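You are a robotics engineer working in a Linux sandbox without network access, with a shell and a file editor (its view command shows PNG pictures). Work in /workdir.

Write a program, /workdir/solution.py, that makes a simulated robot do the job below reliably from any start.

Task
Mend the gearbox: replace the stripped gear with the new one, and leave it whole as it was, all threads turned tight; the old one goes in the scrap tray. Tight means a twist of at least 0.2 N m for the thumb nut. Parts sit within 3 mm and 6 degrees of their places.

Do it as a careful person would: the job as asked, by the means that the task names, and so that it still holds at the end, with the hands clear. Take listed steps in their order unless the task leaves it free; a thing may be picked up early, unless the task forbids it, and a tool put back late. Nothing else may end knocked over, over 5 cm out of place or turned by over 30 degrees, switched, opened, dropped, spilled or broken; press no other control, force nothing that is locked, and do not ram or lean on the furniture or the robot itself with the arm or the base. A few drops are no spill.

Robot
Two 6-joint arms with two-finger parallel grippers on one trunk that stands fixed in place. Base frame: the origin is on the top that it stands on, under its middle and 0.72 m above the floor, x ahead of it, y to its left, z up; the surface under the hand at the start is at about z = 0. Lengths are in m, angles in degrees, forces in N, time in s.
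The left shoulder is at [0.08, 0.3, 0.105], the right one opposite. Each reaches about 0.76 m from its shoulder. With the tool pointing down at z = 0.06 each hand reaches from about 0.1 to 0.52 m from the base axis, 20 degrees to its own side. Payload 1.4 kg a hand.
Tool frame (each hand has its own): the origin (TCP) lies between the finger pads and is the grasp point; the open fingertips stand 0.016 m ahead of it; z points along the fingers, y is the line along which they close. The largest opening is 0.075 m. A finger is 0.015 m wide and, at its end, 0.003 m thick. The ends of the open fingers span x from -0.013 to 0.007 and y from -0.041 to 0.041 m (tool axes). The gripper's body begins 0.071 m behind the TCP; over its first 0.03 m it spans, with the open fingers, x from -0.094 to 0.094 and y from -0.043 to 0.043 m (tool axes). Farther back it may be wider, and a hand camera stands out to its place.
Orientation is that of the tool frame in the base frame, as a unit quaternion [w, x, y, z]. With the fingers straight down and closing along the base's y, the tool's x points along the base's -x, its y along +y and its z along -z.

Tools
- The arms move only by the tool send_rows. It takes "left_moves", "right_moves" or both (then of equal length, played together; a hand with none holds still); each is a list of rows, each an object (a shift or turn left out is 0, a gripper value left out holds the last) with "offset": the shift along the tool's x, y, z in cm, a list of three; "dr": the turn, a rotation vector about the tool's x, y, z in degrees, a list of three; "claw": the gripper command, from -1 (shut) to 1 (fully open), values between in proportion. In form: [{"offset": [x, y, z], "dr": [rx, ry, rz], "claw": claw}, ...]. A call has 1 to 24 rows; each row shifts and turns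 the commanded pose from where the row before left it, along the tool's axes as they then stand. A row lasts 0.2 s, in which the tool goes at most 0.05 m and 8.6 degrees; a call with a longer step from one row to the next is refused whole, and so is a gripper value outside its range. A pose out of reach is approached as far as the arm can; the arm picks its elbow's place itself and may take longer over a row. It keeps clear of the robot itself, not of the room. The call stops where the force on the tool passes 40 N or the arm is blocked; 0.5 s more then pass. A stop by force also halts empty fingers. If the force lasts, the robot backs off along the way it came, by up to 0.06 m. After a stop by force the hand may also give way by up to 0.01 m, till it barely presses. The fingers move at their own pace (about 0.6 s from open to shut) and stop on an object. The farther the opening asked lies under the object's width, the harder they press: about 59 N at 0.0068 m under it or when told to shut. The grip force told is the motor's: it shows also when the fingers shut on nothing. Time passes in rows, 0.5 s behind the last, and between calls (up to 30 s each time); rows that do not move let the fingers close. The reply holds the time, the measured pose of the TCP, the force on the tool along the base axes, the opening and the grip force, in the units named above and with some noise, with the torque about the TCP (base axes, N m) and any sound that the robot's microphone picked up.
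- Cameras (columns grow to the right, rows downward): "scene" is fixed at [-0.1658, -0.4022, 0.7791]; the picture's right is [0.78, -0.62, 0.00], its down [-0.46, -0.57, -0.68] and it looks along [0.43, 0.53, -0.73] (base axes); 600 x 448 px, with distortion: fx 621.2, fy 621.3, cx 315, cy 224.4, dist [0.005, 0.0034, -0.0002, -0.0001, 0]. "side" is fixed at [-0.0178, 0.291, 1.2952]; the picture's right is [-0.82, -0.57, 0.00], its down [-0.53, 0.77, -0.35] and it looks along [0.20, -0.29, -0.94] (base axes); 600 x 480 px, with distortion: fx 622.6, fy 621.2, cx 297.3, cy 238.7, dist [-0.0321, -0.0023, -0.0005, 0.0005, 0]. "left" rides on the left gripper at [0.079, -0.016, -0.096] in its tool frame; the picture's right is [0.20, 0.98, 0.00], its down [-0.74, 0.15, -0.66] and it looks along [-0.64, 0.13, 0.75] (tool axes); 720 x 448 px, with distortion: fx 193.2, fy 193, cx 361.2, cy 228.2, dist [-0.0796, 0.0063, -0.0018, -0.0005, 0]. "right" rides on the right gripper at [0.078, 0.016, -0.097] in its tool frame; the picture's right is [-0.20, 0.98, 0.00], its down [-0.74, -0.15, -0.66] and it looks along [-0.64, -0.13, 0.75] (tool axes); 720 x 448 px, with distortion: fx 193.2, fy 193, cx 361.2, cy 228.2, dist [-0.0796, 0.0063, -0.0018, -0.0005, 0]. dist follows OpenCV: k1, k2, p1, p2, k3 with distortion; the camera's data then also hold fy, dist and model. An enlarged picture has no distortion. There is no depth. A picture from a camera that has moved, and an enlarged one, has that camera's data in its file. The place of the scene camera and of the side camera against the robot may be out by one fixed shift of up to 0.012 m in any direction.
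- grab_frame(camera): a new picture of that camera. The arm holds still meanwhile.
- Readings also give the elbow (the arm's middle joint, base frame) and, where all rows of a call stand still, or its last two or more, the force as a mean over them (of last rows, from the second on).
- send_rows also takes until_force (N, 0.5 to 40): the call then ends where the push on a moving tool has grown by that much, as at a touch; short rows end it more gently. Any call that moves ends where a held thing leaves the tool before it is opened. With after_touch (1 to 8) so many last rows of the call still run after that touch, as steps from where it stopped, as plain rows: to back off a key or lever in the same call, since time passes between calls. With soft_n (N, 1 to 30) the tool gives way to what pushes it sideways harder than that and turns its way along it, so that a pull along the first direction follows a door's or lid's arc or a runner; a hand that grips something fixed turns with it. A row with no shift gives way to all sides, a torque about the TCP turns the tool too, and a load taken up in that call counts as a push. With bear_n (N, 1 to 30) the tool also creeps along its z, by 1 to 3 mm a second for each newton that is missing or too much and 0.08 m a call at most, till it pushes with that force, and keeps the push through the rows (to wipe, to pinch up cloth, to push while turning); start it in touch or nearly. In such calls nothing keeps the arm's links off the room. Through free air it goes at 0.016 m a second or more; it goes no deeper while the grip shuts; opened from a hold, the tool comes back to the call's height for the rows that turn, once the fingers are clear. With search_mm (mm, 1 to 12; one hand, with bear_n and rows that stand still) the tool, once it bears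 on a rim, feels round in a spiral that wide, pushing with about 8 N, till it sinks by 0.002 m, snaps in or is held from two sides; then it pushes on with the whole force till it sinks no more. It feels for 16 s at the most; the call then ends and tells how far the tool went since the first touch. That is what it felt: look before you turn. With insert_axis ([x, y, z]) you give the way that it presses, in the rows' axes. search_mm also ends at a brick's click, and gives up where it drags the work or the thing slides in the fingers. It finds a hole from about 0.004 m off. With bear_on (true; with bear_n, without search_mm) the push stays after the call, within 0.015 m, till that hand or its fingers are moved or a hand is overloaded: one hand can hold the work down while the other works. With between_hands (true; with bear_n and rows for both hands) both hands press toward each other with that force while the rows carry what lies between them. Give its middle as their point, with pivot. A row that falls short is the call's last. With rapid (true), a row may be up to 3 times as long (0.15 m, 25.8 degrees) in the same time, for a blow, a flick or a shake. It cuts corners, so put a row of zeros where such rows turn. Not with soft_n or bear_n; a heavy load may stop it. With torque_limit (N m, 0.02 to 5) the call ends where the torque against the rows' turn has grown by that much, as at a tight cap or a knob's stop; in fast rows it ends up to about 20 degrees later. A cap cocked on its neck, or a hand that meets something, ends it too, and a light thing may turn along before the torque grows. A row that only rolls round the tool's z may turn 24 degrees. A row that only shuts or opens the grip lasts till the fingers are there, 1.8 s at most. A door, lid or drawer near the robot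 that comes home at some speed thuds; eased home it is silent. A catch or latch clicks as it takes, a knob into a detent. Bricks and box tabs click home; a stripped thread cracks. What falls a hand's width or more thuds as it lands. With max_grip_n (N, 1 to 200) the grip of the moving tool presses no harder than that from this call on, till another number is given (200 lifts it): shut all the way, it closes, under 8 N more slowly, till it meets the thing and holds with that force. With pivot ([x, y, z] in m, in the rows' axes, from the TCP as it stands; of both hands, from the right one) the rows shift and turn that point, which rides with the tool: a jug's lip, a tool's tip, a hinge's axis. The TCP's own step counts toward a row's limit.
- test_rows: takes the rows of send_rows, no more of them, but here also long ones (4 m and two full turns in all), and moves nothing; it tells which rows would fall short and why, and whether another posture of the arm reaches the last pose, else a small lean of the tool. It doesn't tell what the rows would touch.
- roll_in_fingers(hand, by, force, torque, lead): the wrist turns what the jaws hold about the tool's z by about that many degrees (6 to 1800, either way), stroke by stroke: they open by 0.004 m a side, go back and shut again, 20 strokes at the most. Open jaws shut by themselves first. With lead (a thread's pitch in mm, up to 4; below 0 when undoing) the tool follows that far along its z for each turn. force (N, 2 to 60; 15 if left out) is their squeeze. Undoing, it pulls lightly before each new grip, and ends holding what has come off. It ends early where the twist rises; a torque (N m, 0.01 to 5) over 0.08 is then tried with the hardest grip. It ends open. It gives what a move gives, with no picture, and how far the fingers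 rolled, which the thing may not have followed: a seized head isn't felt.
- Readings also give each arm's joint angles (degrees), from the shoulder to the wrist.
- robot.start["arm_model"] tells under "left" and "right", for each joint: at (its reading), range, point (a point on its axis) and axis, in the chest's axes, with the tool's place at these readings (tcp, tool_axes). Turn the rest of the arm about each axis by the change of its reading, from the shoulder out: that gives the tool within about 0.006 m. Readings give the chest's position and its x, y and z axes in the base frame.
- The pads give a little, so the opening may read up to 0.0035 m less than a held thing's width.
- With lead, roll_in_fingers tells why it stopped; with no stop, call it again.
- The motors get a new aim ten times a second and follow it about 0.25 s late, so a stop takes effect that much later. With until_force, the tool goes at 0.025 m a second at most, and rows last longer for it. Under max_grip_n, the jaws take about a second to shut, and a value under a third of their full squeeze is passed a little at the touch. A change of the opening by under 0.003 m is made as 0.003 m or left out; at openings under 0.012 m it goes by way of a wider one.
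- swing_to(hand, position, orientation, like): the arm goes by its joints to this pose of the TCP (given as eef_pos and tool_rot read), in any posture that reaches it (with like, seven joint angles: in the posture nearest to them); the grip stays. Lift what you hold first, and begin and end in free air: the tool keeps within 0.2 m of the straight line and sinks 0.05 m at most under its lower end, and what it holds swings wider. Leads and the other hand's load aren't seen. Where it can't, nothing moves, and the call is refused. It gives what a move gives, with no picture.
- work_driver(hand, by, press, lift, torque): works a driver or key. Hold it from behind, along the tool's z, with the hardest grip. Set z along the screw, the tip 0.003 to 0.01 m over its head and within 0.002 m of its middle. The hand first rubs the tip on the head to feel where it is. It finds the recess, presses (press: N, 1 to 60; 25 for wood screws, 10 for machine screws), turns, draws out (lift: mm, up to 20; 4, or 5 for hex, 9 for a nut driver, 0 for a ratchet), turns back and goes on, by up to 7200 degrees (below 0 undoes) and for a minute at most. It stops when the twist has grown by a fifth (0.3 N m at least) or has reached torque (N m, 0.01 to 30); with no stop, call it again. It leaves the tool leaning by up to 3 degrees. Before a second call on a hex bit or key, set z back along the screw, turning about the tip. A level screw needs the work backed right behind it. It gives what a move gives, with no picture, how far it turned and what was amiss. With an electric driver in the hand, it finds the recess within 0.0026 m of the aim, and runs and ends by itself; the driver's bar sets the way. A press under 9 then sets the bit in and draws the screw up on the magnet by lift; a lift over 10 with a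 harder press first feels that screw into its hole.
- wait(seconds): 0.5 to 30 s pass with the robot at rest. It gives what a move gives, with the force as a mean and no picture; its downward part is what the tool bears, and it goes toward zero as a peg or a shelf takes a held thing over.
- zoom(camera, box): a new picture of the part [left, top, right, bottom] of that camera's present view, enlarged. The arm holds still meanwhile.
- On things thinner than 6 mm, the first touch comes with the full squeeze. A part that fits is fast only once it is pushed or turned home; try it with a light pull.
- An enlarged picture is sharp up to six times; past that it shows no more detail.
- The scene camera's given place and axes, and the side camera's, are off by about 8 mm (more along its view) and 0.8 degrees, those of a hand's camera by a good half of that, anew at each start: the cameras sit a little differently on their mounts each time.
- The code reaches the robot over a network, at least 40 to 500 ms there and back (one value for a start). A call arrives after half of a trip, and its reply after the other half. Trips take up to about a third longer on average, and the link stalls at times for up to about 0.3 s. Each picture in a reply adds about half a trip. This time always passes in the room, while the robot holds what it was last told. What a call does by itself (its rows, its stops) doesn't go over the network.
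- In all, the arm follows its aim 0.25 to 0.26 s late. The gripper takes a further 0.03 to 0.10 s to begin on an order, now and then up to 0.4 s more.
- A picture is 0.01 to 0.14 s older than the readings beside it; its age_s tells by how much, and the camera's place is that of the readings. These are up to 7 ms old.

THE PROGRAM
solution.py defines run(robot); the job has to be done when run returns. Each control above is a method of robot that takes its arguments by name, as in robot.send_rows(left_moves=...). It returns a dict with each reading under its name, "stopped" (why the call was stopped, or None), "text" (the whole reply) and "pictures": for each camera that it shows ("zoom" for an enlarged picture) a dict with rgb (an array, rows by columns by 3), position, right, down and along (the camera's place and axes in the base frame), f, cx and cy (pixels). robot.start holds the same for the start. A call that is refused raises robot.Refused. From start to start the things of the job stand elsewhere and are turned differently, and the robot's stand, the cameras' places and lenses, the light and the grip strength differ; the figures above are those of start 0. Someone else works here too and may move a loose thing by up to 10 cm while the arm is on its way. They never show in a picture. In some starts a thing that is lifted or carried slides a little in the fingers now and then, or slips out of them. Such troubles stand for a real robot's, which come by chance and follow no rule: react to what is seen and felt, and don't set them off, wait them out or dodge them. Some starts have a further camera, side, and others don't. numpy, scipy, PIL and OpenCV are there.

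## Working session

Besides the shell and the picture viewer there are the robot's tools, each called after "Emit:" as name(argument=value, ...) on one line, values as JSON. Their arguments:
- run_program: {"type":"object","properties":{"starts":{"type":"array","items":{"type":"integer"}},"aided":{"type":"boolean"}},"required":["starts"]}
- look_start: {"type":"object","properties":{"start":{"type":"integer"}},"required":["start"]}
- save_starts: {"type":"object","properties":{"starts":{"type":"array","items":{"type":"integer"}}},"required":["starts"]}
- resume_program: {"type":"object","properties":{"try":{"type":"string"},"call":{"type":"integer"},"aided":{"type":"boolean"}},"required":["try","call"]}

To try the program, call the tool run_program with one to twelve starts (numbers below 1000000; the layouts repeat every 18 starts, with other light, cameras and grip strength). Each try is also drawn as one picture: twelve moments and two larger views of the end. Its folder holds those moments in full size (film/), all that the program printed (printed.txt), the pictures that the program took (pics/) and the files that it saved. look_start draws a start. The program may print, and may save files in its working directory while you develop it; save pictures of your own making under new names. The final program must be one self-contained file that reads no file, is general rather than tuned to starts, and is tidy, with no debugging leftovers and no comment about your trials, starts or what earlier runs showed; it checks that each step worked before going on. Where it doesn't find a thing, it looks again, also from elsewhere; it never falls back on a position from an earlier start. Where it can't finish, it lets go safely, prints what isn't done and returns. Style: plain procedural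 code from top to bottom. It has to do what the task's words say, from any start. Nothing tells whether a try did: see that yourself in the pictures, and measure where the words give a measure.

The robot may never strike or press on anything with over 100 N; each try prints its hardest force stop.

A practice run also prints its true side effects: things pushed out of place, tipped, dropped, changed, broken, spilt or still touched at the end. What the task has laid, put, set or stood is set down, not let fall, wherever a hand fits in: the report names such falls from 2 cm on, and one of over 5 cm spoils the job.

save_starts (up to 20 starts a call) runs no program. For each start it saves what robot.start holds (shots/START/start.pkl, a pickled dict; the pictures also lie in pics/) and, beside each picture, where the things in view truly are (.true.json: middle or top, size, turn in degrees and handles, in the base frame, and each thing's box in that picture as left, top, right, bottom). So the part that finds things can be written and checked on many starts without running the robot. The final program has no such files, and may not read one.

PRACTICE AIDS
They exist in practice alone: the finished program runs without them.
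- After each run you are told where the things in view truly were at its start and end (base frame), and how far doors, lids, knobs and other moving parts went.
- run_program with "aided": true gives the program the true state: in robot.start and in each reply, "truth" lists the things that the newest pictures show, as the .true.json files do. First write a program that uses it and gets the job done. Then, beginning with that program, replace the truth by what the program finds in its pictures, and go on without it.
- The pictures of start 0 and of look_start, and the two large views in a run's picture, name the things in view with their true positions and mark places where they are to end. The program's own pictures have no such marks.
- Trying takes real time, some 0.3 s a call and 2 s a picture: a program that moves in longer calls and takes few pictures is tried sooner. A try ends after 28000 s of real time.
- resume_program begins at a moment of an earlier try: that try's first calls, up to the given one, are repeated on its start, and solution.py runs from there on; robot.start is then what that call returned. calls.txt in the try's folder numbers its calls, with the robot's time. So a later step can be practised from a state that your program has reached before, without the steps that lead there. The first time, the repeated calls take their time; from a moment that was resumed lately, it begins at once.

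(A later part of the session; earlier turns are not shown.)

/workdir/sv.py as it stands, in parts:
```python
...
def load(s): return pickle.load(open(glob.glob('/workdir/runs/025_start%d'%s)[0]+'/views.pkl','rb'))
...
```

```bash
cd /workdir; cat src/g_work.py src/h_fit.py
```

```text
# ---------------------------------------------------------------- taking a part and setting it down

PITCH = .001
THREAD = .006


def sight(world, arm, name):
    part = world['parts'][name]
    if part['where'] == 'box':
        check_box(world, arm)
    elif not look_at_part(world, arm, name):
        part['where'] = 'lost'
        raise Setback('the %s is not where it was' % name)


def over_box(world):
    """The tool height at which the fingers pass over all that is on the gearbox."""
    return skin_of(box_shape(world))[:, 2].max() + .03


def reach_for(world, arm, name, grasp):
    """Brings the open fingers round the part."""
    part, kind = world['parts'][name], KINDS[name]
    planned = yaw_of(part_pose(world, name))

    def target(height):
        T = part_pose(world, name)
        return raised(T if name == 'cover' else shift(*T[:3, 3], planned), height) @ grasp

    above = kind['height'] - kind['tip'] + .015
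    take_turn(world, arm)
    travel(world, arm, target(above), kind['width'] + .018, over_box(world) * (part['where'] == 'box'), halt=True)
    for height, tolerance in ((above, .003), (0, .0015)):
        if height == 0:
            go(world, arm, target(0), pace=.05)
        for _ in range(4):
            sight(world, arm, name)
            miss = np.linalg.norm(target(height)[:3, 3] - tool_pose(arm)[:3, 3])
            say('reach', name, height, untwist(inv(target(height)) @ tool_pose(arm)) * UNIT)
            if miss > tolerance:
                go(world, arm, target(height), pace=.08 if height else .05)
            if miss < 2 * tolerance:
                break
        if miss > .005:
            arm['barred'].append(target(0))
            raise Setback('the %s hand does not get to the %s' % (arm['hand'], name))


def grip(world, arm, name):
    """Shuts the fingers on the part."""
    set_jaws(world, arm, 0)
    if abs(arm['opening'] + .001 - KINDS[name]['width']) > .003:
        say('grip', arm['opening'])
        set_jaws(world, arm, KINDS[name]['width'] + .016)
        world['parts'][name].update(T=part_pose(world, name), where='lost')
        raise Setback('the fingers have not closed on the %s' % name)


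def now_held(world, arm, name):
    part = world['parts'][name]
    part['in hand'] = inv(tool_pose(arm)) @ part_pose(world, name)
    part['where'], arm['holds'] = 'hand', name


def check_hand(world, arm):
    if not look_in_hand(world, arm):
        raise Setback('the %s is not seen in the fingers' % arm['holds'])


def swing_round(world, arm, name, start, end, climb=0., force=0., step=7 * DEG, **options):
    """Turns the tool about the nut's axis."""
    sync(world, arm)
    shares = np.linspace(0, 1, 2 + int(abs(end - start) / step))
    goals = [raised(over_nut(world, name, start + (end - start) * share), climb * share) for share in shares]
    q = inverse(arm, goals, margin=DEG / 2)[0]
    return play(world, arm, commands_for(arm, q - force * forward(arm, q)[1][:, 2] / STIFFNESS), **options)


def tool_yaw(arm):
    away = tool_pose(arm)[:2, 3] - arm['point'][0, :2]
    bearing = np.arctan2(away[1], away[0])
    return bearing + wrap(yaw_of(tool_pose(arm) @ inv(pointing_down(0, 0, 0))) - bearing)


def reach_for_nut(world, arm, name, yaw):
    reach_for(world, arm, name, inv(part_pose(world, name)) @ over_nut(world, name, yaw))


def regrip_nut(world, arm, name, yaw):
    """Opens, swings round to yaw and takes the nut anew."""
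    set_jaws(world, arm, .038)
    swing_round(world, arm, name, tool_yaw(arm), yaw, step=21 * DEG, rapid=True)
    box_may_have_moved(world, .001)
    if not look_at_seat(world, arm, name):
        check_box(world, arm)
    say('regrip', untwist(inv(over_nut(world, name, yaw)) @ tool_pose(arm)) * UNIT)
    if np.linalg.norm(over_nut(world, name, yaw)[:3, 3] - tool_pose(arm)[:3, 3]) > .0015:
        go(world, arm, over_nut(world, name, yaw), pace=.05)
    grip(world, arm, name)


def unscrew(world, arm, name):
    """Turns the nut up its thread, and ends holding it free."""
    part = world['parts'][name]
    low, high = stroke_of(world, arm, name)
    say('stroke', low / DEG, high / DEG)
    reach_for_nut(world, arm, name, low)
    climb = PITCH * (high - low) / (2 * np.pi)
    for _ in range(int(2 * THREAD / climb)):
        regrip_nut(world, arm, name, low)
        swing_round(world, arm, name, low, high, climb)
        part['rise'] = min(THREAD, part['rise'] + climb)
        if part['rise'] > THREAD - .001:
            before = tool_pose(arm)
            now_held(world, arm, name)
            glide(world, arm, raised(aim_of(arm), .005), pace=.03)
            say('pull', (tool_pose(arm)[2, 3] - before[2, 3]) * 1000, arm['force'])
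            if tool_pose(arm)[2, 3] - before[2, 3] > .003:
                return
            part['where'], arm['holds'] = 'box', None
            glide(world, arm, over_nut(world, name, high), pace=.03)
    raise Setback('the %s does not come off' % name)


def take(world, arm, name, grasp):
    """Grips the part and lifts it clear."""
    part, kind = world['parts'][name], KINDS[name]
    from_box = part['where'] == 'box'
    if from_box and name in NUTS:
        unscrew(world, arm, name)
    else:
        reach_for(world, arm, name, grasp)
        grip(world, arm, name)
        now_held(world, arm, name)
    wanted = kind['entry'] + .008 if from_box else .02
    for _ in range(4):
        short = wanted - (tool_pose(arm) @ part['in hand'])[2, 3]
        if short < .005:
            break
        glide(world, arm, raised(aim_of(arm), min(short, .035) + .002), pace=.04)
        say('lifted', short * 1000, (wanted - (tool_pose(arm) @ part['in hand'])[2, 3]) * 1000, arm['force'], arm['opening'])
    box_may_have_moved(world, .001 * from_box)
    check_hand(world, arm)
    if from_box and kind['detail'] and not kind['free']:
        part['spin'] += yaw_of(inv(seat_pose(world, name)) @ tool_pose(arm) @ part['in hand'])


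def carry_to(world, arm, goal, height):
    """Carries the held part to this height over goal; gives goal, turned as it suits the arm."""
    goal = plan_put(world, arm, goal)
    travel(world, arm, raised(goal, height) @ inv(world['parts'][arm['holds']]['in hand']))
    return goal


def set_down(world, arm, goal):
    """Lowers the held part until it stands, and lets go of it."""
    name = arm['holds']
    part, kind = world['parts'][name], KINDS[name]
    goal = carry_to(world, arm, goal, .018)
    look_in_hand(world, arm)
    T = goal @ inv(part['in hand'])
    go(world, arm, raised(T, .008), pace=.05)
    for depth in (.003, .007, .011, .015):
        glide(world, arm, raised(T, -depth), pace=.025)
        say('down', depth, (tool_pose(arm)[2, 3] - T[2, 3]) * 1000, arm['force'])
        if tool_pose(arm)[2, 3] - (T[2, 3] - depth) > .0035:
            break
    T = tool_pose(arm)
    stands = T @ part['in hand']
    if stands[2, 3] > goal[2, 3] + .008:
        world['free'] &= np.linalg.norm(GRID - goal[:2, 3], axis=2) > .04
        raise Setback('something is under the %s' % name)
    glide(world, arm, T, pace=.05)
    part['where'], part['T'], arm['holds'] = 'table', shift(*stands[:3, 3], yaw_of(stands)), None
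    set_jaws(world, arm, kind['width'] + .018)
    go(world, arm, raised(T, kind['height'] - kind['tip'] + .018), pace=.08)
    sight(world, arm, name)


def put_in_tray(world, arm):
    carry_to(world, arm, world['tray'], .05)
    seen = search(world, [take_view(world, arm)], 'tray', .55)
    if seen and np.linalg.norm(seen[0][:2, 3] - world['tray'][:2, 3]) < .025:
        world['tray'] = seen[0]
        return set_down(world, arm, raised(world['tray'], .004))
    find_tray(world)
    raise Setback('the tray is not where it was')


# ---------------------------------------------------------------- fitting a part into the gearbox

def over_seat(world, arm, spin, height):
    """The tool pose that holds the part this high over its seat, turned by spin."""
    name = arm['holds']
    return seat_pose(world, name) @ shift(z=height, yaw=spin) @ inv(world['parts'][name]['in hand'])


def off_seat(world, arm):
    """The held part's pose against its seat."""
    name = arm['holds']
    return inv(seat_pose(world, name)) @ tool_pose(arm) @ world['parts'][name]['in hand']


def line_up(world, arm, spin, height):
    """Holds the part squarely over its seat. The cover hides the gearbox, which is first seen from beside it."""
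    cover = arm['holds'] == 'cover'
    if cover:
        T = over_seat(world, arm, spin, height + .006)
        aside = box_pose(world)[:3, 1] * np.sign(box_pose(world)[:2, 1] @ (arm['point'][0, :2] - T[:2, 3]))
        travel(world, arm, shift(*.04 * aside) @ T)
        check_box(world, arm)
    travel(world, arm, over_seat(world, arm, spin, height + .003))
    check_hand(world, arm)
    for attempt in range(6):
        look_at_box(world, arm, widen=False) if cover else check_box(world, arm)
        miss = untwist(shift(yaw=-spin) @ off_seat(world, arm))
        say('line up', arm['holds'], miss * UNIT)
        if np.linalg.norm(miss[:2]) < .0008 and np.linalg.norm(miss[3:]) < (.5 if cover else 1.2) * DEG or attempt == 5:
            return
        settle(world, arm, over_seat(world, arm, spin, height))


def bear_down(world, arm, spins, force, tremor=0.):
    """Pushes the held part down where it is, while turning it through these spins."""
    sync(world, arm)
    height = off_seat(world, arm)[2, 3]
    route = pushing(arm, [over_seat(world, arm, spin, height) for spin in spins], force)
    if tremor:
        route = route + quiver(tremor, len(route) - 1)
    play(world, arm, route, lead=not tremor)
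    say('bear', np.max(force), untwist(off_seat(world, arm)) * UNIT, arm['force'])


def lower_to(world, arm, spin, end):
    """Lowers the held part step by step; gives the height over its seat at which it stopped."""
    for _ in range(12):
        aim = max(end, off_seat(world, arm)[2, 3] - .01)
        glide(world, arm, over_seat(world, arm, spin, aim), pace=.02)
        height = off_seat(world, arm)[2, 3]
        say('lower', aim * 1000, untwist(shift(yaw=-spin) @ off_seat(world, arm)) * UNIT, arm['force'])
        if aim == end or height - aim > .004:
            break
    return height


def feel_for_mesh(world, arm, spin, swing):
    """Lifts the part off what it rests on, sets it down turned by swing and turns it back under a light push."""
    height = off_seat(world, arm)[2, 3]
    glide(world, arm, over_seat(world, arm, spin, height + .003), over_seat(world, arm, spin + swing, height + .003),
          over_seat(world, arm, spin + swing, height - .004), pace=.025)
    bear_down(world, arm, spin + swing * np.linspace(1, 0, 10), 4., .3 * DEG)


def slide_on(world, arm, spin, end=0.):
    """Brings the held part over its pin or into its hole, and down to the height end."""
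    name = arm['holds']
    entry = KINDS[name]['entry'] - KINDS[name]['seat'][2, 3]
    near = end + (.004 if name in SNAPPING else .002)
    for _ in range(4):
        line_up(world, arm, spin, entry + .005)
        height = lower_to(world, arm, spin, end - .003)
        for swing in np.array([8, -16, 23, -11, 15, -8]) * DEG:
            if height < near or height > entry - .002:
                break
            if name == 'cover' or height < near + .002:
                bear_down(world, arm, [spin] * 10, 6., .5 * DEG)
            else:
                feel_for_mesh(world, arm, spin, swing)
            height = lower_to(world, arm, spin, end - .003)
        if height < near:
            return
        glide(world, arm, over_seat(world, arm, spin, entry + .006), pace=.03)
    raise Setback('the %s does not go on' % name)


def press_home(world, arm, spin):
    """Pushes ever harder till the part snaps in; tells whether that was heard."""
    world['heard'], force = '', 2
    while force < 30 and 'snap' not in world['heard']:
        bear_down(world, arm, [spin] * 6, np.linspace(force, force + 4, 6))
        force += 4
    bear_down(world, arm, [spin] * 4, np.linspace(force, 2, 4))
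    return 'snap' in world['heard']


def let_go(world, arm, rise=0.):
    name = arm['holds']
    glide(world, arm, tool_pose(arm), pace=.05)
    world['parts'][name].update(where='box', rise=rise)
    arm['holds'] = None
    set_jaws(world, arm, KINDS[name]['width'] + .012)


def check_seat(world, arm, name):
    """Draws the open fingers off the part, and marks it as home if it is seen down on its seat."""
    part, kind = world['parts'][name], KINDS[name]
    set_jaws(world, arm, kind['width'] + .016)
    go(world, arm, raised(aim_of(arm), kind['height'] - kind['tip'] + .014), pace=.06)
    box_may_have_moved(world, .001)
    if not look_at_seat(world, arm, name):
        part.update(T=part_pose(world, name), where='lost')
        raise Setback('the %s is not seen on its seat' % name)
    part['home'] = part['rise'] < .0018
    part['rise'] *= not part['home']


def screw_down(world, arm, name):
    """Runs the nut down its thread in long strokes, then tightens it in short ones that feel the twist."""
    part = world['parts'][name]
    low, high = stroke_of(world, arm, name)
    say('stroke', low / DEG, high / DEG)
    idle, twists, yaw = [.07], [], low
    for _ in range(60 + int(50 / (high - low))):
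        if yaw - low < 16 * DEG:
            regrip_nut(world, arm, name, high)
            yaw, box_yaw = high, world['state'][26]
        free = 2 * np.pi * (part['rise'] - .0006) / PITCH
        snug = bool(twists) and max(twists[-2:]) > .1
        step = min(yaw - low, max(free, 3 * DEG if snug else 14 * DEG))
        sink = PITCH * step / (2 * np.pi)
        stopped = False
        if step > 15 * DEG:
            swing_round(world, arm, name, yaw, yaw - DEG, force=3.)
            stopped = swing_round(world, arm, name, yaw - DEG, yaw - step, -sink, 3., torque_limit=.3)
            idle += [] if stopped else [arm['torque'][2]]
        else:
            swing_round(world, arm, name, yaw, yaw - step, -sink, 3.)
            twists.append(arm['torque'][2] - np.median(idle))
        say('turned', step / DEG, (tool_yaw(arm) - yaw + step) / DEG, arm['torque'][2], stopped, twists[-1:])
        part['rise'] -= sink
        yaw = low if stopped else yaw - step
        if snug and step < 4 * DEG:
            box_may_have_moved(world, .002)
            dragged = not look_at_box(world, arm) or abs(wrap(world['state'][26] - box_yaw)) > 2.5 * DEG
            if np.mean(twists[-2:]) > (.26 if dragged else .38) or len(twists) > 7 and np.median(twists[-8:]) > .28:
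                glide(world, arm, tool_pose(arm))
                return
            if dragged:
                break
    raise Setback('the %s is not tight' % name)


def put_in_box(world, arm):
    name = arm['holds']
    if name in NUTS:
        start = over_nut(world, name, stroke_of(world, arm, name)[1])
        slide_on(world, arm, yaw_of(inv(seat_pose(world, name)) @ start @ world['parts'][name]['in hand']), THREAD)
        let_go(world, arm, THREAD - .0005)
        screw_down(world, arm, name)
        return check_seat(world, arm, name)
    spin = yaw_of(inv(seat_pose(world, name)) @ plan_put(world, arm, seat_pose(world, name)))
    slide_on(world, arm, spin)
    if name in SNAPPING:
        if not press_home(world, arm, spin):
            check_box(world, arm)
            check_hand(world, arm)
            if off_seat(world, arm)[2, 3] > .001:
                raise Setback('the %s does not snap in' % name)
    else:
        bear_down(world, arm, [spin] * 8, 5., .3 * DEG)
    world['parts'][name]['spin'] += spin
    let_go(world, arm)
    check_seat(world, arm, name)


def read_shaft(world, arm):
    """Sets the spool's turn to that of the output shaft's flats."""
    part = world['parts']['spool']
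    take_turn(world, arm)
    away = seat_pose(world, 'spool')[:2, 3] - arm['point'][0, :2]
    for swivel in (0, .6, -.6):
        T = pointing_down(*seat_pose(world, 'spool')[:2, 3], over_box(world), np.arctan2(away[1], away[0]) + swivel)
        travel(world, arm, T, .06)
        check_box(world, arm)
        flats = shaft_turn(world, arm)
        say('shaft', flats, part['spin'])
        if flats is not None:
            part['spin'] += wrap(flats - part['spin'], 60 * DEG)
            return
```

```bash
cd /workdir; cat src/j_main.py dev/debug.py dev/full.py build.sh tr.sh st.sh
```

```text
# ---------------------------------------------------------------- the job

STRIP = ('spool', 'motor', 'collar') + NUTS + ('cover', 'spacer', 'blue gear')
BUILD = ('new gear', 'blue gear', 'spacer', 'cover') + NUTS + ('collar', 'motor', 'spool')
STEPS = [(name, 'table') for name in STRIP] + [('stripped gear', 'tray')] + [(name, 'box') for name in BUILD]


def has_arrived(world, name, place):
    part = world['parts'][name]
    if place == 'box':
        return part['home']
    if place == 'tray' and part['where'] == 'table':
        return (np.abs(apply(inv(world['tray']), part['T'][:3, 3])[:2]) < [.045, .025]).all()
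    return part['where'] == 'table'


def park(world, name, onward=None):
    cost, arm, grasp, spot = plan_parking(world, name, onward)
    if cost > 2 * HOPELESS:
        raise Unfinished('no hand can take the %s to a free place' % name)
    say('PARK', name, arm['hand'], cost, spot[:2, 3] * 1000, tilt_of(grasp @ inv(pointing_down(0, 0, 0))) / DEG)
    take(world, arm, name, grasp)
    set_down(world, arm, spot)


def advance(world, name, place):
    """One move of a part toward its place; where no arm can do it alone, it goes by way of the table."""
    part = world['parts'][name]
    if place == 'table':
        return park(world, name)
    goal = seat_pose(world, name) if place == 'box' else raised(world['tray'], .004)
    cost, arm, grasp = plan_move(world, name, part_pose(world, name), goal)
    say('MOVE', name, place, arm['hand'], cost, tilt_of(grasp @ inv(pointing_down(0, 0, 0))) / DEG)
    if cost > HOPELESS or cost > 22 and name not in NUTS and plan_parking(world, name, goal)[0] < cost:
        return park(world, name, goal)
    if name in NUTS and part['where'] == 'box':
        reach_for_nut(world, arm, name, stroke_of(world, arm, name)[1])
        screw_down(world, arm, name)
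        return check_seat(world, arm, name)
    if name == 'spool':
        read_shaft(world, arm)
    take(world, arm, name, grasp)
    put_in_box(world, arm) if place == 'box' else put_in_tray(world, arm)


def back_off(world):
    """Lifts each hand straight up, an empty one with its fingers open."""
    for arm in world['arms'].values():
        T = tool_pose(arm)
        if T[2, 3] < .16:
            if not arm['holds']:
                set_jaws(world, arm, min(.075, arm['opening'] + .012))
            height = np.clip(T[2, 3] + .05, 0, .16)
            lost_aim(arm)
            glide(world, arm, raised(T, height - T[2, 3]), pace=.05)


def empty_hands(world):
    """Stands whatever a hand holds on a free place of the table."""
    for arm in world['arms'].values():
        name = arm['holds']
        if name:
            part = world['parts'][name]
            part['T'] = tool_pose(arm) @ part['in hand']
            spots = [(cost + end_costs(world, arm, name, plan_put(world, arm, T), [inv(part['in hand'])])[0], T)
                     for cost, T in free_spots(world, name, [arm['hand']])]
            if not spots:
                raise Unfinished('there is no free place for the %s' % name)
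            set_down(world, arm, min(spots, key=lambda spot: spot[0])[1])


def bring(world, name, place):
    """Works on one part until it is in its place, taking stock after each setback."""
    trouble = None
    for _ in range(10):
        try:
            if trouble:
                back_off(world)
            if world['gearbox'] == 'lost':
                find_box(world)
            empty_hands(world)
            if world['parts'][name]['where'] == 'lost':
                find_part(world, name)
            if has_arrived(world, name, place):
                return
            advance(world, name, place)
            trouble = None
        except Setback as setback:
            trouble = setback
            say('SETBACK', setback)
    raise Unfinished(trouble or 'the %s does not stay in its place' % name)


def keep_room_for_cover(world):
    bare = dict(world, parts={name: part for name, part in world['parts'].items() if name not in STRIP[:5]})
    world['kept for cover'] = plan_parking(bare, 'cover')[3]


def withdraw(world):
    """Leaves both hands empty, open and clear of the work."""
    for action in (back_off, empty_hands):
        try:
            action(world)
        except (Setback, Unfinished) as trouble:
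            print('While letting go:', trouble)
    for arm in world['arms'].values():
        try:
            travel(world, arm, rest_pose(arm), None if arm['holds'] else .075, .17)
        except Setback as trouble:
            print('While withdrawing:', trouble)


def run(robot):
    world = new_world(robot)
    steps = list(STEPS)
    try:
        survey(world)
        if world['parts']['new gear']['where'] == 'lost':
            find_part(world, 'new gear')
        keep_room_for_cover(world)
        while steps:
            bring(world, *steps[0])
            if steps.pop(0)[0] == 'cover':
                world['kept for cover'] = None
        print('The gearbox is mended, and the stripped gear lies in the scrap tray.')
    except (Setback, Unfinished, robot.Refused) as trouble:
        print('Stopped: %s. Not done: %s.' % (trouble, ', '.join('%s to the %s' % step for step in steps)))
    withdraw(world)


# ======== development hooks
import pickle, time, os
from PIL import Image
np.set_printoptions(precision=2, suppress=True, linewidth=200)
UNIT = np.array([1000] * 3 + [1 / DEG] * 3)
DBG = {'n': 0, 'log': [], 'time': 0, 'pics': 0, 'text': ''}


def say(*a):
    with open('trace.txt', 'a') as f:
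        print('[%d %.0fs]' % (DBG['n'], DBG['time']), *a, file=f)


def spy(robot, first=0):
    DBG['n'] = first

    class Spy:
        Refused = robot.Refused
        start = robot.start

        def __getattr__(self, name):
            def method(**k):
                DBG['n'] += 1
                try:
                    r = getattr(robot, name)(**k)
                except robot.Refused as e:
                    say('REFUSED', name, e)
                    raise
                DBG['time'] = r.get('time', DBG['time'])
                DBG['text'] = r['text']
                extra = [l for l in r['text'].split('\n') if not l.startswith((' ', 'time', 'left_', 'right_', 'chest', 'taken', 'left joints', 'right joints'))]
                if r['stopped'] or any(extra) and name not in ('zoom', 'grab_frame'):
                    say(name, (r['stopped'] or '')[:110], '|'.join(extra)[:300])
                for p in r.get('pictures', {}).values():
                    p['n'] = DBG['n']
                    p['file'] = 'p%04d.png' % DBG['n']
                    Image.fromarray(p['rgb']).save(p['file'], compress_level=1)
                DBG['log'].append({'n': DBG['n'], 'call': name, 'args': k, 'reply': {a: b for a, b in r.items() if a not in ('pictures', 'text')}})
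                return r
            return method
    return Spy()


def lean(pic):
    return {k: v for k, v in pic.items() if k not in ('rgb', 'tones', 'grain', 'colours')}


_find_shape = find_shape


def find_shape(pic, shape, guesses, others, spread, span):
    import sys
    fit = _find_shape(pic, shape, guesses, others, spread, span)
    f = sys._getframe(1)
    who = f.f_code.co_name
    if who == 'fit_part':
        who = f.f_back.f_code.co_name + ':' + f.f_locals['name']
    w = DBG.get('world')
    if 'n' in pic:
        say('  fit', who, 'p%d' % pic['n'], 'share %.2f good %d' % (fit['share'], fit['good']), untwist(inv(guesses[0]) @ fit['T']) * UNIT)
        DBG['log'].append({'n': DBG['n'], 'fit': who, 'shape': [f for f in shape], 'pic': lean(pic), 'T': fit['T'], 'guess': guesses[0], 'share': fit['share'], 'info': fit['info'],
                           'inbox': [n for n, p in w['parts'].items() if p['where'] == 'box'] if w else [],
                           'arms': {h: {k: (v.copy() if hasattr(v, 'copy') else v) for k, v in a.items() if k in ('q', 'offset', 'mount', 'opening', 'holds', 'sent')} for h, a in w['arms'].items()} if w else {},
                           'inhand': {n: p['in hand'].copy() for n, p in w['parts'].items() if p['where'] == 'hand'} if w else {},
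                           'box': box_pose(w) if w else None})
    return fit


def checkpoint(world, tag=''):
    say('CHECKPOINT', tag)
    pickle.dump({k: v for k, v in world.items() if k != 'robot'}, open('ck%d.pkl' % DBG['n'], 'wb'))


def restore(robot, folder, n):
    world = pickle.load(open('/workdir/runs/%s/ck%d.pkl' % (folder, n), 'rb'))
    world['robot'] = spy(robot, n)
    DBG['world'] = world
    for a in world["arms"].values(): a.setdefault("lead", np.zeros(6)); a.setdefault("barred", [])
    return world


def snap(world, point, half=.07, camera='scene'):
    p = world['first'][camera]
    c = apply(inv(camera_pose(p)), point)
    u = project(p, c)
    h = half * p['f'] / c[2]
    world['robot'].zoom(camera=camera, box=[int(u[0] - h), int(u[1] - h * .75), int(u[0] + h), int(u[1] + h * .75)])
    say('  snap', camera)


def dump():
    pickle.dump(DBG['log'], open('log.pkl', 'wb'))


_bring, _run, _new_world = bring, run, new_world


def bring(world, name, place):
    say('=====', name, place)
    checkpoint(world, '%s %s' % (name, place))
    _bring(world, name, place)


def new_world(robot):
    DBG['world'] = _new_world(robot)
    return DBG['world']


def run(robot):
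    try:
        _run(spy(robot))
    except Exception:
        import traceback; say(traceback.format_exc())
    finally:
        dump()
#!/bin/bash
# build.sh [dev files...]
cd /workdir; cat src/*.py "$@" > solution.py; python3 -m py_compile solution.py
#!/bin/bash
# tr.sh [run prefix] : trace without the noise
R=$(ls -d /workdir/runs/${1}* | tail -1); echo $R; grep -v -e 'CHECKPOINT $' -e 'zoom ' -e '^\[[0-9 s]*\] send_rows *$' $R/trace.txt | cut -c1-${2:-170}
#!/bin/bash
# st.sh run : one block per start with the notable events
for d in /workdir/runs/${1}*; do echo "## $(basename $d) last: $(grep '=====' $d/trace.txt | tail -1)"; grep -B${2:-0} -e SETBACK -e REFUSED -e Error -e 'left the tool' -e thud -e crack $d/trace.txt | cut -c1-150 | head -${3:-8}; done
```

```bash
cd /workdir; for d in runs/032_start*; do echo "## $d"; awk '/===== motor table/{f=1} /===== collar table/{f=0} f' $d/trace.txt | grep -e lifted -e 'pop' -e SETBACK | cut -c1-160 | head -6; done; ls runs | tail -20
```

```text
## runs/032_start72
[85 146s] send_rows  heard: pop
[86 148s] lifted 44.000000000000014 9.877177649152177 [-2.9  1.8 -5.1] 0.0333
[87 149s] lifted 9.877177649152177 -2.1882252545396135 [-4.1  2.7 -4.7] 0.0333
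## runs/032_start73
[74 129s] send_rows  heard: pop
[74 129s] lifted 43.999999999999986 8.132450748303405 [-2.   0.  -3.5] 0.0331
[75 130s] lifted 8.132450748303405 -1.409143001599139 [-0.9  0.  -3.4] 0.0331
## runs/032_start74
## runs/032_start77
[76 136s] send_rows  heard: pop
[76 136s] lifted 43.999999999999986 9.794449213843857 [-2.9  1.6 -5.5] 0.0331
[77 137s] lifted 9.794449213843857 -1.1640279061152226 [-1.7  2.2 -4.3] 0.0331
## runs/032_start78
[82 169s] send_rows  heard: pop
[82 169s] lifted 43.999999999999986 11.40320368109761 [ 0.2  2.1 -3.3] 0.0332
[83 170s] lifted 11.40320368109761 -1.0792028158928546 [-0.8  3.4 -3.5] 0.0332
## runs/032_start79
[80 130s] send_rows  heard: pop
[81 132s] lifted 44.0 21.786042163052617 [ -1.9   1.7 -12.7] 0.0332
[82 133s] lifted 21.786042163052617 1.6487084406151542 [ -1.8   2.6 -12.7] 0.0332
## runs/032_start80
[79 135s] send_rows  heard: pop
[80 137s] lifted 44.0 10.942713115577208 [-2.9  3.  -4.8] 0.033
[81 138s] lifted 10.942713115577208 -1.9318469258577249 [-3.   2.1 -4.1] 0.033
[84 143s] SETBACK the motor has left the fingers
## runs/032_start81
[82 163s] send_rows  heard: pop
[82 163s] lifted 44.000000000000064 8.667947709817783 [-1.9 -2.  -4.8] 0.0331
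[83 165s] lifted 8.667947709817783 -0.6820476775892675 [-2.6 -4.4 -6.2] 0.0331
## runs/032_start82
[82 142s] send_rows  heard: pop
[82 142s] lifted 44.0 9.7529822241674 [-1.5  3.2 -4. ] 0.033
[83 143s] lifted 9.7529822241674 0.265915219787069 [-0.3  0.1 -4. ] 0.033
## runs/032_start83
[75 122s] send_rows  heard: pop
[76 124s] lifted 44.0 10.957535743081323 [-1.4  1.8 -3.9] 0.0329
[77 125s] lifted 10.957535743081323 -1.879675954490484 [-4.   2.5 -5.6] 0.0329
## runs/032_start84
[71 140s] SETBACK the right hand does not get to the motor
[80 159s] send_rows  heard: pop
[81 161s] lifted 44.00000000000003 26.005368513080814 [ -3.1  -2.4 -11.6] 0.033
[82 163s] lifted 26.005368513080814 5.594882244054078 [ -3.8  -4.3 -15.1] 0.033
[83 164s] lifted 5.594882244054078 1.0540568540007427 [ -1.9  -2.6 -14.9] 0.033
## runs/032_start85
[77 131s] send_rows  heard: pop
[77 131s] lifted 44.000000000000014 11.530561213616938 [-3.   3.4 -4.3] 0.033
[78 132s] lifted 11.530561213616938 -1.6228667841056006 [ 0.8  0.  -2.8] 0.033
027_start44
028_start57
028_start68
028_start69
029_start1
029_start2
030_start1
031_start1
032_start72
032_start73
032_start74
032_start77
032_start78
032_start79
032_start80
032_start81
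032_start82
032_start83
032_start84
032_start85
```

```bash
cd /workdir; for s in 72 77 78 81 83 84 85; do d=runs/032_start$s; echo "## $d"; awk '/===== motor box/{f=1} /===== spool box/{f=0} f' $d/trace.txt | grep -e 'line up' -e lower -e bear -e SETBACK -e snap -e 'look_in_hand' | cut -c1-150 | head -14; done
```

```text
## runs/032_start72
[943 1484s]   fit look_in_hand:motor p943 share 0.76 good 107 [-0.12  0.36  0.08  0.28 -0.41  0.12]
[946 1490s]   fit look_in_hand:motor p946 share 0.62 good 87 [-0.19 -0.57  0.07 -0.28  0.13  3.44]
[947 1490s] line up motor [ 2.92 -4.67 39.96 -0.56  0.73  4.68]
[949 1495s] line up motor [ 0.88 -3.61 33.51 -1.01  0.51 -0.33]
[951 1500s] line up motor [-0.38 -0.15 41.78 -0.13  0.13 -0.16]
[952 1501s] lower 31.776814312589142 [-0.24 -0.87 27.37 -0.69  0.41  0.09] [ 4.3 -2.3  0.1]
[953 1503s] lower 17.37286138622233 [ 0.15 -1.21 12.87 -0.5   0.27  0.03] [ 5.2 -2.6 -0.8]
[954 1504s] lower 2.8660318692306874 [-0.15 -1.02  6.88 -0.11  0.01  0.07] [ 4.4 -3.1  2.5]
[956 1509s] bear 4.0 [ 1.77 -2.76  6.39 -0.46 -0.3   0.89] [-1.8  0.   0.8]
[957 1510s] lower -3.0 [ 1.86 -1.97  7.15  0.34 -0.71  0.9 ] [ 5.4 -3.7  4.7]
[959 1515s] bear 4.0 [ 0.48 -3.93  6.79 -0.74 -0.29 -0.56] [ 1.4 -1.7  2.7]
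[960 1516s] lower -3.0 [ 0.88 -3.41  6.97  0.12 -0.67 -0.31] [ 3.6 -2.8  4. ]
[962 1521s] bear 4.0 [-0.51  0.12  6.6  -0.08 -0.14  1.23] [ 0.6 -0.4  2. ]
[963 1521s] lower -3.0 [ 0.02  0.35  6.85  0.82 -0.74  1.2 ] [-0.7  0.3  2. ]
## runs/032_start77
[1058 1676s]   fit look_in_hand:motor p1058 share 0.61 good 72 [-0.87  0.04  0.05 -0.09  0.43 -4.49]
[1062 1686s]   fit look_in_hand:motor p1062 share 0.72 good 85 [ 1.39 -0.5   0.08 -0.41 -0.94  0.83]
[1063 1686s] line up motor [-0.52 -1.47 40.46 -1.67 -0.79  0.01]
[1065 1691s] line up motor [-1.87 -3.96 37.81 -0.96  0.38 -0.04]
[1067 1695s] line up motor [-1.89  0.1  39.83 -0.2   0.47 -0.03]
[1069 1700s] line up motor [-0.2  -1.69 39.92 -0.37  0.01  0.06]
[1071 1705s] line up motor [ 0.07 -0.14 41.36  0.03  0.07 -0.18]
[1072 1707s] lower 31.356753012652067 [ 0.07  1.   31.43  0.09 -0.01  0.14] [ 0.4 -1.3 -1.7]
[1073 1708s] lower 21.425881976144055 [-0.02 -0.09 20.79 -0.12 -0.11  0.24] [ 0.9 -1.2 -2.8]
[1074 1710s] lower 10.78688737923373 [-0.31  0.1   9.97 -0.05 -0.11  0.28] [ 0.  -1.2 -1.2]
[1075 1711s] lower -0.030154794339936827 [ 0.09  1.11  1.45  0.21 -0.02  0.25] [ 0.3 -1.3 -1.6]
[1076 1712s] lower -3.0 [-0.33  1.06  0.83  0.34 -0.01  0.34] [ 1.4 -1.4  4.1]
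[1077 1714s] bear 6.0 [-0.9  -0.13  0.1  -0.01  0.14  0.24] [-1.6 -0.6  5.2]
[1078 1716s] bear 10.0 [-1.28 -0.13 -0.35 -0.    0.11  0.32] [ 0.6 -0.5 10.6]
## runs/032_start78
[889 1755s]   fit look_in_hand:motor p889 share 0.77 good 91 [-0.47 -0.09  0.16  1.44  0.61 -0.59]
[892 1762s]   fit look_in_hand:motor p892 share 0.58 good 71 [ 0.15  0.22 -0.97 -0.53 -0.11 -1.08]
[892 1762s]   fit look_in_hand:motor p892 share 0.58 good 71 [ 0.19  0.2  -0.99 -0.53 -0.13 -1.03]
[892 1762s]   fit look_in_hand:motor p892 share 0.44 good 68 [  1.28   1.81   1.21  -0.91  -1.33 -17.75]
[892 1762s]   fit look_in_hand:motor p892 share 0.41 good 53 [-0.92  0.06 -0.51 -0.28  0.34 -5.26]
[892 1762s]   fit look_in_hand:motor p892 share 0.57 good 69 [ 0.57 -0.41  2.75 -0.85 -0.37 -5.12]
[892 1762s]   fit look_in_hand:motor p892 share 0.44 good 67 [ 1.07  1.69  2.08 -0.22 -0.66 -3.34]
[892 1762s]   fit look_in_hand:motor p892 share 0.42 good 51 [ 0.86 -5.81  0.41 -4.35 -0.42 -4.46]
[893 1762s] line up motor [ 1.64 -2.25 38.89 -1.35  0.2  -0.92]
[895 1769s] line up motor [-2.7  -1.51 35.55 -0.79  0.92 -0.06]
[897 1774s] line up motor [-2.43 -1.27 39.83 -0.29  0.49 -0.01]
[899 1780s] line up motor [ 1.18  0.24 39.47 -0.02 -0.06 -0.12]
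[901 1785s] line up motor [-1.32  0.21 40.11  0.07  0.14  0.23]
[903 1790s] line up motor [ 0.05 -0.7  41.66 -0.16  0.11 -0.34]
## runs/032_start81
[959 1652s]   fit look_in_hand:motor p959 share 0.70 good 81 [-1.1  -0.84  0.05 -0.12  0.26 -0.89]
[963 1665s]   fit look_in_hand:motor p963 share 0.69 good 79 [-0.3   0.34  0.03  0.24  0.18 -3.24]
[964 1665s] line up motor [ 2.9  -2.22 36.23 -0.27 -1.2  -3.17]
[966 1670s] line up motor [ 1.63 -2.88 35.45 -0.65 -0.99  0.14]
[968 1675s] line up motor [ 0.98 -0.96 39.23 -0.18 -0.35  0.12]
[970 1680s] line up motor [ 1.44 -0.2  39.27  0.01 -0.4   0.15]
[972 1685s] line up motor [ 0.45  0.65 40.97  0.06 -0.06 -0.14]
[973 1687s] lower 30.96966409067268 [ 0.38 -0.03 29.67  0.06 -0.14  0.05] [ 2.7  3.2 -1.9]
[974 1688s] lower 19.670384598379698 [ 0.37 -0.15 18.13  0.06 -0.18  0.07] [ 2.4  3.8 -0.9]
[975 1690s] lower 8.133418935926821 [-0.11  0.29  7.02  0.09  0.07  0.01] [ 1.1  2.4 -1.9]
[976 1691s] lower -2.9765151087597 [-0.64 -0.02  1.18  0.08  0.49  0.06] [1.5 3.4 2.6]
[977 1693s] bear 6.0 [ 0.99 -1.58 -0.09 -0.17 -0.03  0.32] [ 0.1 -1.2  4.3]
[978 1695s] bear 10.0 [ 0.83 -1.91 -1.05 -0.37 -0.03  0.24] [-0.1 -1.   8.7]
[979 1697s] bear 14.0 [ 0.89 -2.04 -1.66 -0.36 -0.03  0.26] [ 2.   1.3 14.5]
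## runs/032_start83
[887 1344s]   fit look_in_hand:motor p887 share 0.70 good 91 [0.49 0.13 0.37 1.02 1.04 0.06]
[890 1349s]   fit look_in_hand:motor p890 share 0.60 good 75 [ 0.34 -0.1  -0.09 -0.11 -0.14 43.08]
[891 1349s] line up motor [ 2.95 -6.7  39.07 -1.49 -0.18 43.57]
[893 1354s] line up motor [-12.68   0.13  35.26   6.3   10.57  30.44]
[895 1358s] line up motor [-13.93   4.19  39.81   7.33  10.65  30.64]
[897 1362s] line up motor [-15.12   6.06  42.09   7.75  10.43  30.84]
[899 1367s] line up motor [-15.5    5.18  42.92   8.02  10.74  30.63]
[901 1371s] line up motor [-15.84   5.5   42.69   7.89  10.73  30.87]
[902 1373s] lower 32.686831376717485 [-15.21   5.9   36.45   8.16  10.57  30.79] [ 0.9 -2.6  0.5]
[903 1374s] lower 26.45112662001003 [-15.77   5.95  36.23   8.57  10.53  30.7 ] [ 0.8 -3.   2.5]
[907 1377s]   fit look_in_hand:motor p907 share 0.66 good 86 [-0.36 -0.82 -0.14 -0.36  0.46 46.49]
[908 1377s] line up motor [-14.8    6.07  47.39  12.22   7.21  76.99]
[912 1390s] line up motor [ -0.32  -2.22  38.68  -2.01  -6.46 -23.  ]
[914 1394s] line up motor [  3.7   -3.79  39.32  -1.9   -7.19 -23.23]
## runs/032_start84
[864 1515s]   fit look_in_hand:motor p864 share 0.72 good 87 [-0.7   0.13 -0.61 -0.16 -0.01 -0.24]
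[867 1522s]   fit look_in_hand:motor p867 share 0.71 good 85 [-0.06 -0.15  0.06 -0.06 -0.03 -5.9 ]
[868 1522s] line up motor [ 1.37 -2.94 38.33 -0.92 -1.11 -6.  ]
[870 1528s] line up motor [ 0.92 -1.98 36.95 -0.66 -0.54  0.32]
[872 1532s] line up motor [-0.18 -1.07 39.83 -0.21 -0.03  0.09]
[874 1537s] line up motor [-0.4   0.13 40.36 -0.09 -0.08  0.23]
[875 1540s] lower 30.36302836824809 [ 0.36  0.21 28.98 -0.05 -0.01 -0.05] [ 2.1  2.  -1.4]
[876 1541s] lower 18.97813405583245 [-0.61  1.27 18.62  0.17  0.08 -0.06] [ 4.1  4.  -0.4]
[877 1542s] lower 8.615687083799168 [-0.05  0.6   7.63  0.11  0.09 -0.14] [ 2.4  1.3 -1.3]
[878 1544s] lower -2.3701107358837565 [-0.6   1.22  7.1   0.67  0.25 -0.15] [2.6 3.  4.7]
[880 1549s] bear 4.0 [-0.89  3.41  8.35  0.51  0.    0.74] [-2.6 -1.1 -0.8]
[881 1550s] lower -1.6461039686200047 [-1.38  3.53  8.13  1.24  0.25  0.48] [3.3 2.6 4.1]
[883 1555s] bear 4.0 [ 1.9  -2.91  8.3  -0.37  0.11 -0.89] [-0.7 -0.9 -0.2]
[884 1556s] lower -1.7021701772805178 [ 1.63 -2.69  8.15 -0.1   0.22 -0.76] [1.9 1.4 5.5]
## runs/032_start85
[928 1380s]   fit look_in_hand:motor p928 share 0.73 good 89 [-0.11 -0.18  0.    0.32 -0.42 -0.44]
[932 1388s]   fit look_in_hand:motor p932 share 0.73 good 92 [ 0.26  0.13  0.03  0.13 -0.2  -4.55]
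[933 1388s] line up motor [-0.7  -0.11 35.58 -0.24  0.84 -4.23]
[935 1393s] line up motor [ 0.34  2.24 38.5   0.11  0.05 -0.08]
[937 1397s] line up motor [-0.81  0.98 39.64  0.01  0.08 -0.07]
[939 1402s] line up motor [ 0.3  -1.16 39.28 -0.3  -0.   -0.05]
[941 1406s] line up motor [-0.87 -0.87 40.21 -0.11  0.06 -0.14]
[943 1411s] line up motor [ 0.01 -0.62 41.86  0.02  0.    0.2 ]
[944 1412s] lower 31.857185810428284 [ 0.3   0.47 32.3  -0.   -0.04 -0.01] [ 2.5 -2.3 -0.7]
[945 1414s] lower 22.297557731434818 [-0.35  1.56 21.95  0.09 -0.05  0.01] [ 4.2 -4.3  0.5]
[946 1415s] lower 11.945594873376134 [ 0.03  0.97 10.78 -0.1  -0.04 -0.05] [ 2.3 -2.  -1.3]
[947 1416s] lower 0.7838013689223603 [ 0.08  2.8   7.7   0.92 -0.12 -0.03] [ 3.3 -3.5  4. ]
[949 1420s] bear 4.0 [ 0.9   2.14  7.29  0.61 -0.57  1.11] [0.3 1.4 0.4]
[950 1421s] lower -2.7135253810369933 [ 1.81  2.83  7.46  1.32 -0.72  0.83] [ 3.5 -3.5  5.8]
```

```bash
cd /workdir; cat tt.py; cat phase.py | head -40; python3 - <<'E'
import pickle
L=pickle.load(open('runs/032_start85/log.pkl','rb'))
for e in L:
    if e['n'] in (932,933,943) and 'reply' in e:
        print(e['n'], e['call'])
        for t in e['reply'].get('truth',[]): print('   ',t)
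E
```

```text
"""tt.py run name from to : truth of a thing over calls"""
import sys,glob,pickle,numpy as np
d=glob.glob('/workdir/runs/%s*'%sys.argv[1])[0]; last=None
for e in pickle.load(open(d+'/log.pkl','rb')):
    if 'reply' in e and int(sys.argv[3])<=e['n']<=int(sys.argv[4]) and e['call'] in('zoom','grab_frame'):
        s=' | '.join('%s y%d t%d'%((np.array(t['centre'])*1000).round().astype(int),t['yaw'],t['tilt']) for t in e['reply'].get('truth') or [] if t['name']==sys.argv[2] and 'centre' in t)
        if s and s!=last: print(e['n'],s); last=s
import sys,glob,pickle,re,numpy as np
for d in sorted(glob.glob('/workdir/runs/%s*'%sys.argv[1])):
    try: log=pickle.load(open(d+'/log.pkl','rb'))
    except Exception: continue
    marks={int(m.group(1)):m.group(2) for m in re.finditer(r'\[(\d+) \d+s\] ===== (.*)',open(d+'/trace.txt').read())}
    out=[];last=None;step='';box=0
    for e in log:
        if 'reply' not in e: continue
        step=marks.get(e['n']-1,step)
        T={t['name']:t for t in e['reply'].get('truth') or []} if e['call'] in('zoom','grab_frame') else {}
        box=T['gearbox base']['yaw'] if 'gearbox base' in T else box
        if 'blue gear' in T and 'gearbox base' in T and abs(T['blue gear']['centre'][2]-.04)<.002:
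            p=(T['blue gear']['yaw']-box+6)%12-6
            if last is None or abs(p-last)>=1.5 or step!=ls and step in('motor box','spacer box'): out.append('%s@%d:%d'%(step.replace('by the ','').replace(' box',''),e['n'],p)); last=p; ls=step
    print(d[-7:],' '.join(out))
932 zoom
    {'name': 'gearbox base', 'centre': [0.269, 0.032, 0.038], 'size': [0.26, 0.08, 0.076], 'yaw': -123.0, 'tilt': 0, 'foot_top_z': [0.0, 0.076]}
    {'name': 'output gear', 'centre': [0.236, -0.018, 0.054], 'size': [0.064, 0.064, 0.08], 'yaw': -123.0, 'tilt': 0, 'foot_top_z': [0.014, 0.094]}
    {'name': 'gear', 'centre': [0.259, 0.017, 0.03], 'size': [0.064, 0.064, 0.031], 'yaw': -97.0, 'tilt': 0, 'foot_top_z': [0.014, 0.045]}
    {'name': 'blue gear', 'centre': [0.282, 0.052, 0.04], 'size': [0.064, 0.064, 0.031], 'yaw': -123.0, 'tilt': 0, 'foot_top_z': [0.024, 0.055]}
    {'name': 'pillar', 'centre': [0.33, 0.125, 0.035], 'size': [0.016, 0.016, 0.042], 'yaw': -123.0, 'tilt': 0, 'foot_top_z': [0.014, 0.056]}
    {'name': 'pillar', 'centre': [0.207, -0.062, 0.035], 'size': [0.016, 0.016, 0.042], 'yaw': -123.0, 'tilt': 0, 'foot_top_z': [0.014, 0.056]}
    {'name': 'gearbox cover', 'centre': [0.269, 0.031, 0.063], 'size': [0.256, 0.048, 0.014], 'yaw': -123.0, 'tilt': 0, 'foot_top_z': [0.056, 0.07]}
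    {'name': 'thumb nut', 'centre': [0.33, 0.125, 0.07], 'size': [0.027, 0.027, 0.014], 'yaw': -90.0, 'tilt': 0, 'foot_top_z': [0.063, 0.077]}
    {'name': 'thumb nut', 'centre': [0.207, -0.062, 0.07], 'size': [0.027, 0.027, 0.014], 'yaw': 114.0, 'tilt': 0, 'foot_top_z': [0.063, 0.077]}
    {'name': 'winch motor', 'centre': [0.306, 0.087, 0.117], 'size': [0.038, 0.038, 0.096], 'yaw': -128.0, 'tilt': 1, 'foot_top_z': [0.069, 0.166]}
    {'name': 'spool', 'centre': [0.132, -0.114, 0.013], 'size': [0.042, 0.042, 0.026], 'yaw': 9.0, 'tilt': 0, 'foot_top_z': [0.0, 0.026]}
    {'name': 'stripped gear', 'centre': [0.273, 0.312, 0.02], 'size': [0.064, 0.064, 0.031], 'yaw': 125.0, 'tilt': 0, 'foot_top_z': [0.004, 0.035]}
    {'name': 'scrap tray', 'top': [0.274, 0.31, 0.004], 'size': [0.144, 0.104], 'yaw': -87.0}
    {'name': 'scrap tray', 'centre': [0.274, 0.31, 0.015], 'size': [0.15, 0.11, 0.03], 'yaw': -87.0, 'tilt': 0, 'foot_top_z': [0.0, 0.03]}
    {'name': 'leaflet', 'centre': [0.498, -0.153, 0.133], 'size': [0.42, 0.193, 0.265], 'yaw': -91.0, 'tilt': 0, 'foot_top_z': [0.0, 0.265]}
933 zoom
    {'name': 'gearbox base', 'centre': [0.269, 0.032, 0.038], 'size': [0.26, 0.08, 0.076], 'yaw': -123.0, 'tilt': 0, 'foot_top_z': [0.0, 0.076]}
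    {'name': 'output gear', 'centre': [0.236, -0.018, 0.054], 'size': [0.064, 0.064, 0.08], 'yaw': -123.0, 'tilt': 0, 'foot_top_z': [0.014, 0.094]}
    {'name': 'gear', 'centre': [0.259, 0.017, 0.03], 'size': [0.064, 0.064, 0.031], 'yaw': -97.0, 'tilt': 0, 'foot_top_z': [0.014, 0.045]}
    {'name': 'blue gear', 'centre': [0.282, 0.052, 0.04], 'size': [0.064, 0.064, 0.031], 'yaw': -123.0, 'tilt': 0, 'foot_top_z': [0.024, 0.055]}
    {'name': 'pillar', 'centre': [0.33, 0.125, 0.035], 'size': [0.016, 0.016, 0.042], 'yaw': -123.0, 'tilt': 0, 'foot_top_z': [0.014, 0.056]}
    {'name': 'pillar', 'centre': [0.207, -0.062, 0.035], 'size': [0.016, 0.016, 0.042], 'yaw': -123.0, 'tilt': 0, 'foot_top_z': [0.014, 0.056]}
    {'name': 'gearbox cover', 'centre': [0.269, 0.031, 0.063], 'size': [0.256, 0.048, 0.014], 'yaw': -123.0, 'tilt': 0, 'foot_top_z': [0.056, 0.07]}
    {'name': 'shaft collar', 'centre': [0.236, -0.018, 0.068], 'size': [0.024, 0.024, 0.01], 'yaw': -122.0, 'tilt': 0, 'foot_top_z': [0.063, 0.073]}
    {'name': 'thumb nut', 'centre': [0.33, 0.125, 0.07], 'size': [0.027, 0.027, 0.014], 'yaw': -90.0, 'tilt': 0, 'foot_top_z': [0.063, 0.077]}
    {'name': 'thumb nut', 'centre': [0.207, -0.062, 0.07], 'size': [0.027, 0.027, 0.014], 'yaw': 114.0, 'tilt': 0, 'foot_top_z': [0.063, 0.077]}
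    {'name': 'winch motor', 'centre': [0.306, 0.087, 0.117], 'size': [0.038, 0.038, 0.096], 'yaw': -128.0, 'tilt': 1, 'foot_top_z': [0.069, 0.166]}
    {'name': 'spool', 'centre': [0.132, -0.114, 0.013], 'size': [0.042, 0.042, 0.026], 'yaw': 9.0, 'tilt': 0, 'foot_top_z': [0.0, 0.026]}
    {'name': 'stripped gear', 'centre': [0.273, 0.312, 0.02], 'size': [0.064, 0.064, 0.031], 'yaw': 125.0, 'tilt': 0, 'foot_top_z': [0.004, 0.035]}
    {'name': 'scrap tray', 'top': [0.274, 0.31, 0.004], 'size': [0.144, 0.104], 'yaw': -87.0}
    {'name': 'scrap tray', 'centre': [0.274, 0.31, 0.015], 'size': [0.15, 0.11, 0.03], 'yaw': -87.0, 'tilt': 0, 'foot_top_z': [0.0, 0.03]}
    {'name': 'leaflet', 'centre': [0.498, -0.153, 0.133], 'size': [0.42, 0.193, 0.265], 'yaw': -91.0, 'tilt': 0, 'foot_top_z': [0.0, 0.265]}
943 zoom
    {'name': 'gearbox base', 'centre': [0.269, 0.032, 0.038], 'size': [0.26, 0.08, 0.076], 'yaw': -123.0, 'tilt': 0, 'foot_top_z': [0.0, 0.076]}
    {'name': 'output gear', 'centre': [0.236, -0.018, 0.054], 'size': [0.064, 0.064, 0.08], 'yaw': -123.0, 'tilt': 0, 'foot_top_z': [0.014, 0.094]}
    {'name': 'gear', 'centre': [0.259, 0.017, 0.03], 'size': [0.064, 0.064, 0.031], 'yaw': -97.0, 'tilt': 0, 'foot_top_z': [0.014, 0.045]}
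    {'name': 'blue gear', 'centre': [0.282, 0.052, 0.04], 'size': [0.064, 0.064, 0.031], 'yaw': -123.0, 'tilt': 0, 'foot_top_z': [0.024, 0.055]}
    {'name': 'pillar', 'centre': [0.33, 0.125, 0.035], 'size': [0.016, 0.016, 0.042], 'yaw': -123.0, 'tilt': 0, 'foot_top_z': [0.014, 0.056]}
    {'name': 'pillar', 'centre': [0.207, -0.062, 0.035], 'size': [0.016, 0.016, 0.042], 'yaw': -123.0, 'tilt': 0, 'foot_top_z': [0.014, 0.056]}
    {'name': 'gearbox cover', 'centre': [0.269, 0.031, 0.063], 'size': [0.256, 0.048, 0.014], 'yaw': -123.0, 'tilt': 0, 'foot_top_z': [0.056, 0.07]}
    {'name': 'shaft collar', 'centre': [0.236, -0.018, 0.068], 'size': [0.024, 0.024, 0.01], 'yaw': -122.0, 'tilt': 0, 'foot_top_z': [0.063, 0.073]}
    {'name': 'thumb nut', 'centre': [0.33, 0.125, 0.07], 'size': [0.027, 0.027, 0.014], 'yaw': -90.0, 'tilt': 0, 'foot_top_z': [0.063, 0.077]}
    {'name': 'thumb nut', 'centre': [0.207, -0.062, 0.07], 'size': [0.027, 0.027, 0.014], 'yaw': 114.0, 'tilt': 0, 'foot_top_z': [0.063, 0.077]}
    {'name': 'winch motor', 'centre': [0.305, 0.088, 0.124], 'size': [0.038, 0.038, 0.096], 'yaw': -124.0, 'tilt': 0, 'foot_top_z': [0.075, 0.172]}
    {'name': 'spool', 'centre': [0.132, -0.114, 0.013], 'size': [0.042, 0.042, 0.026], 'yaw': 9.0, 'tilt': 0, 'foot_top_z': [0.0, 0.026]}
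    {'name': 'stripped gear', 'centre': [0.273, 0.312, 0.02], 'size': [0.064, 0.064, 0.031], 'yaw': 125.0, 'tilt': 0, 'foot_top_z': [0.004, 0.035]}
    {'name': 'scrap tray', 'top': [0.274, 0.31, 0.004], 'size': [0.144, 0.104], 'yaw': -87.0}
    {'name': 'scrap tray', 'centre': [0.274, 0.31, 0.015], 'size': [0.15, 0.11, 0.03], 'yaw': -87.0, 'tilt': 0, 'foot_top_z': [0.0, 0.03]}
    {'name': 'leaflet', 'centre': [0.498, -0.153, 0.133], 'size': [0.42, 0.193, 0.265], 'yaw': -91.0, 'tilt': 0, 'foot_top_z': [0.0, 0.265]}
```

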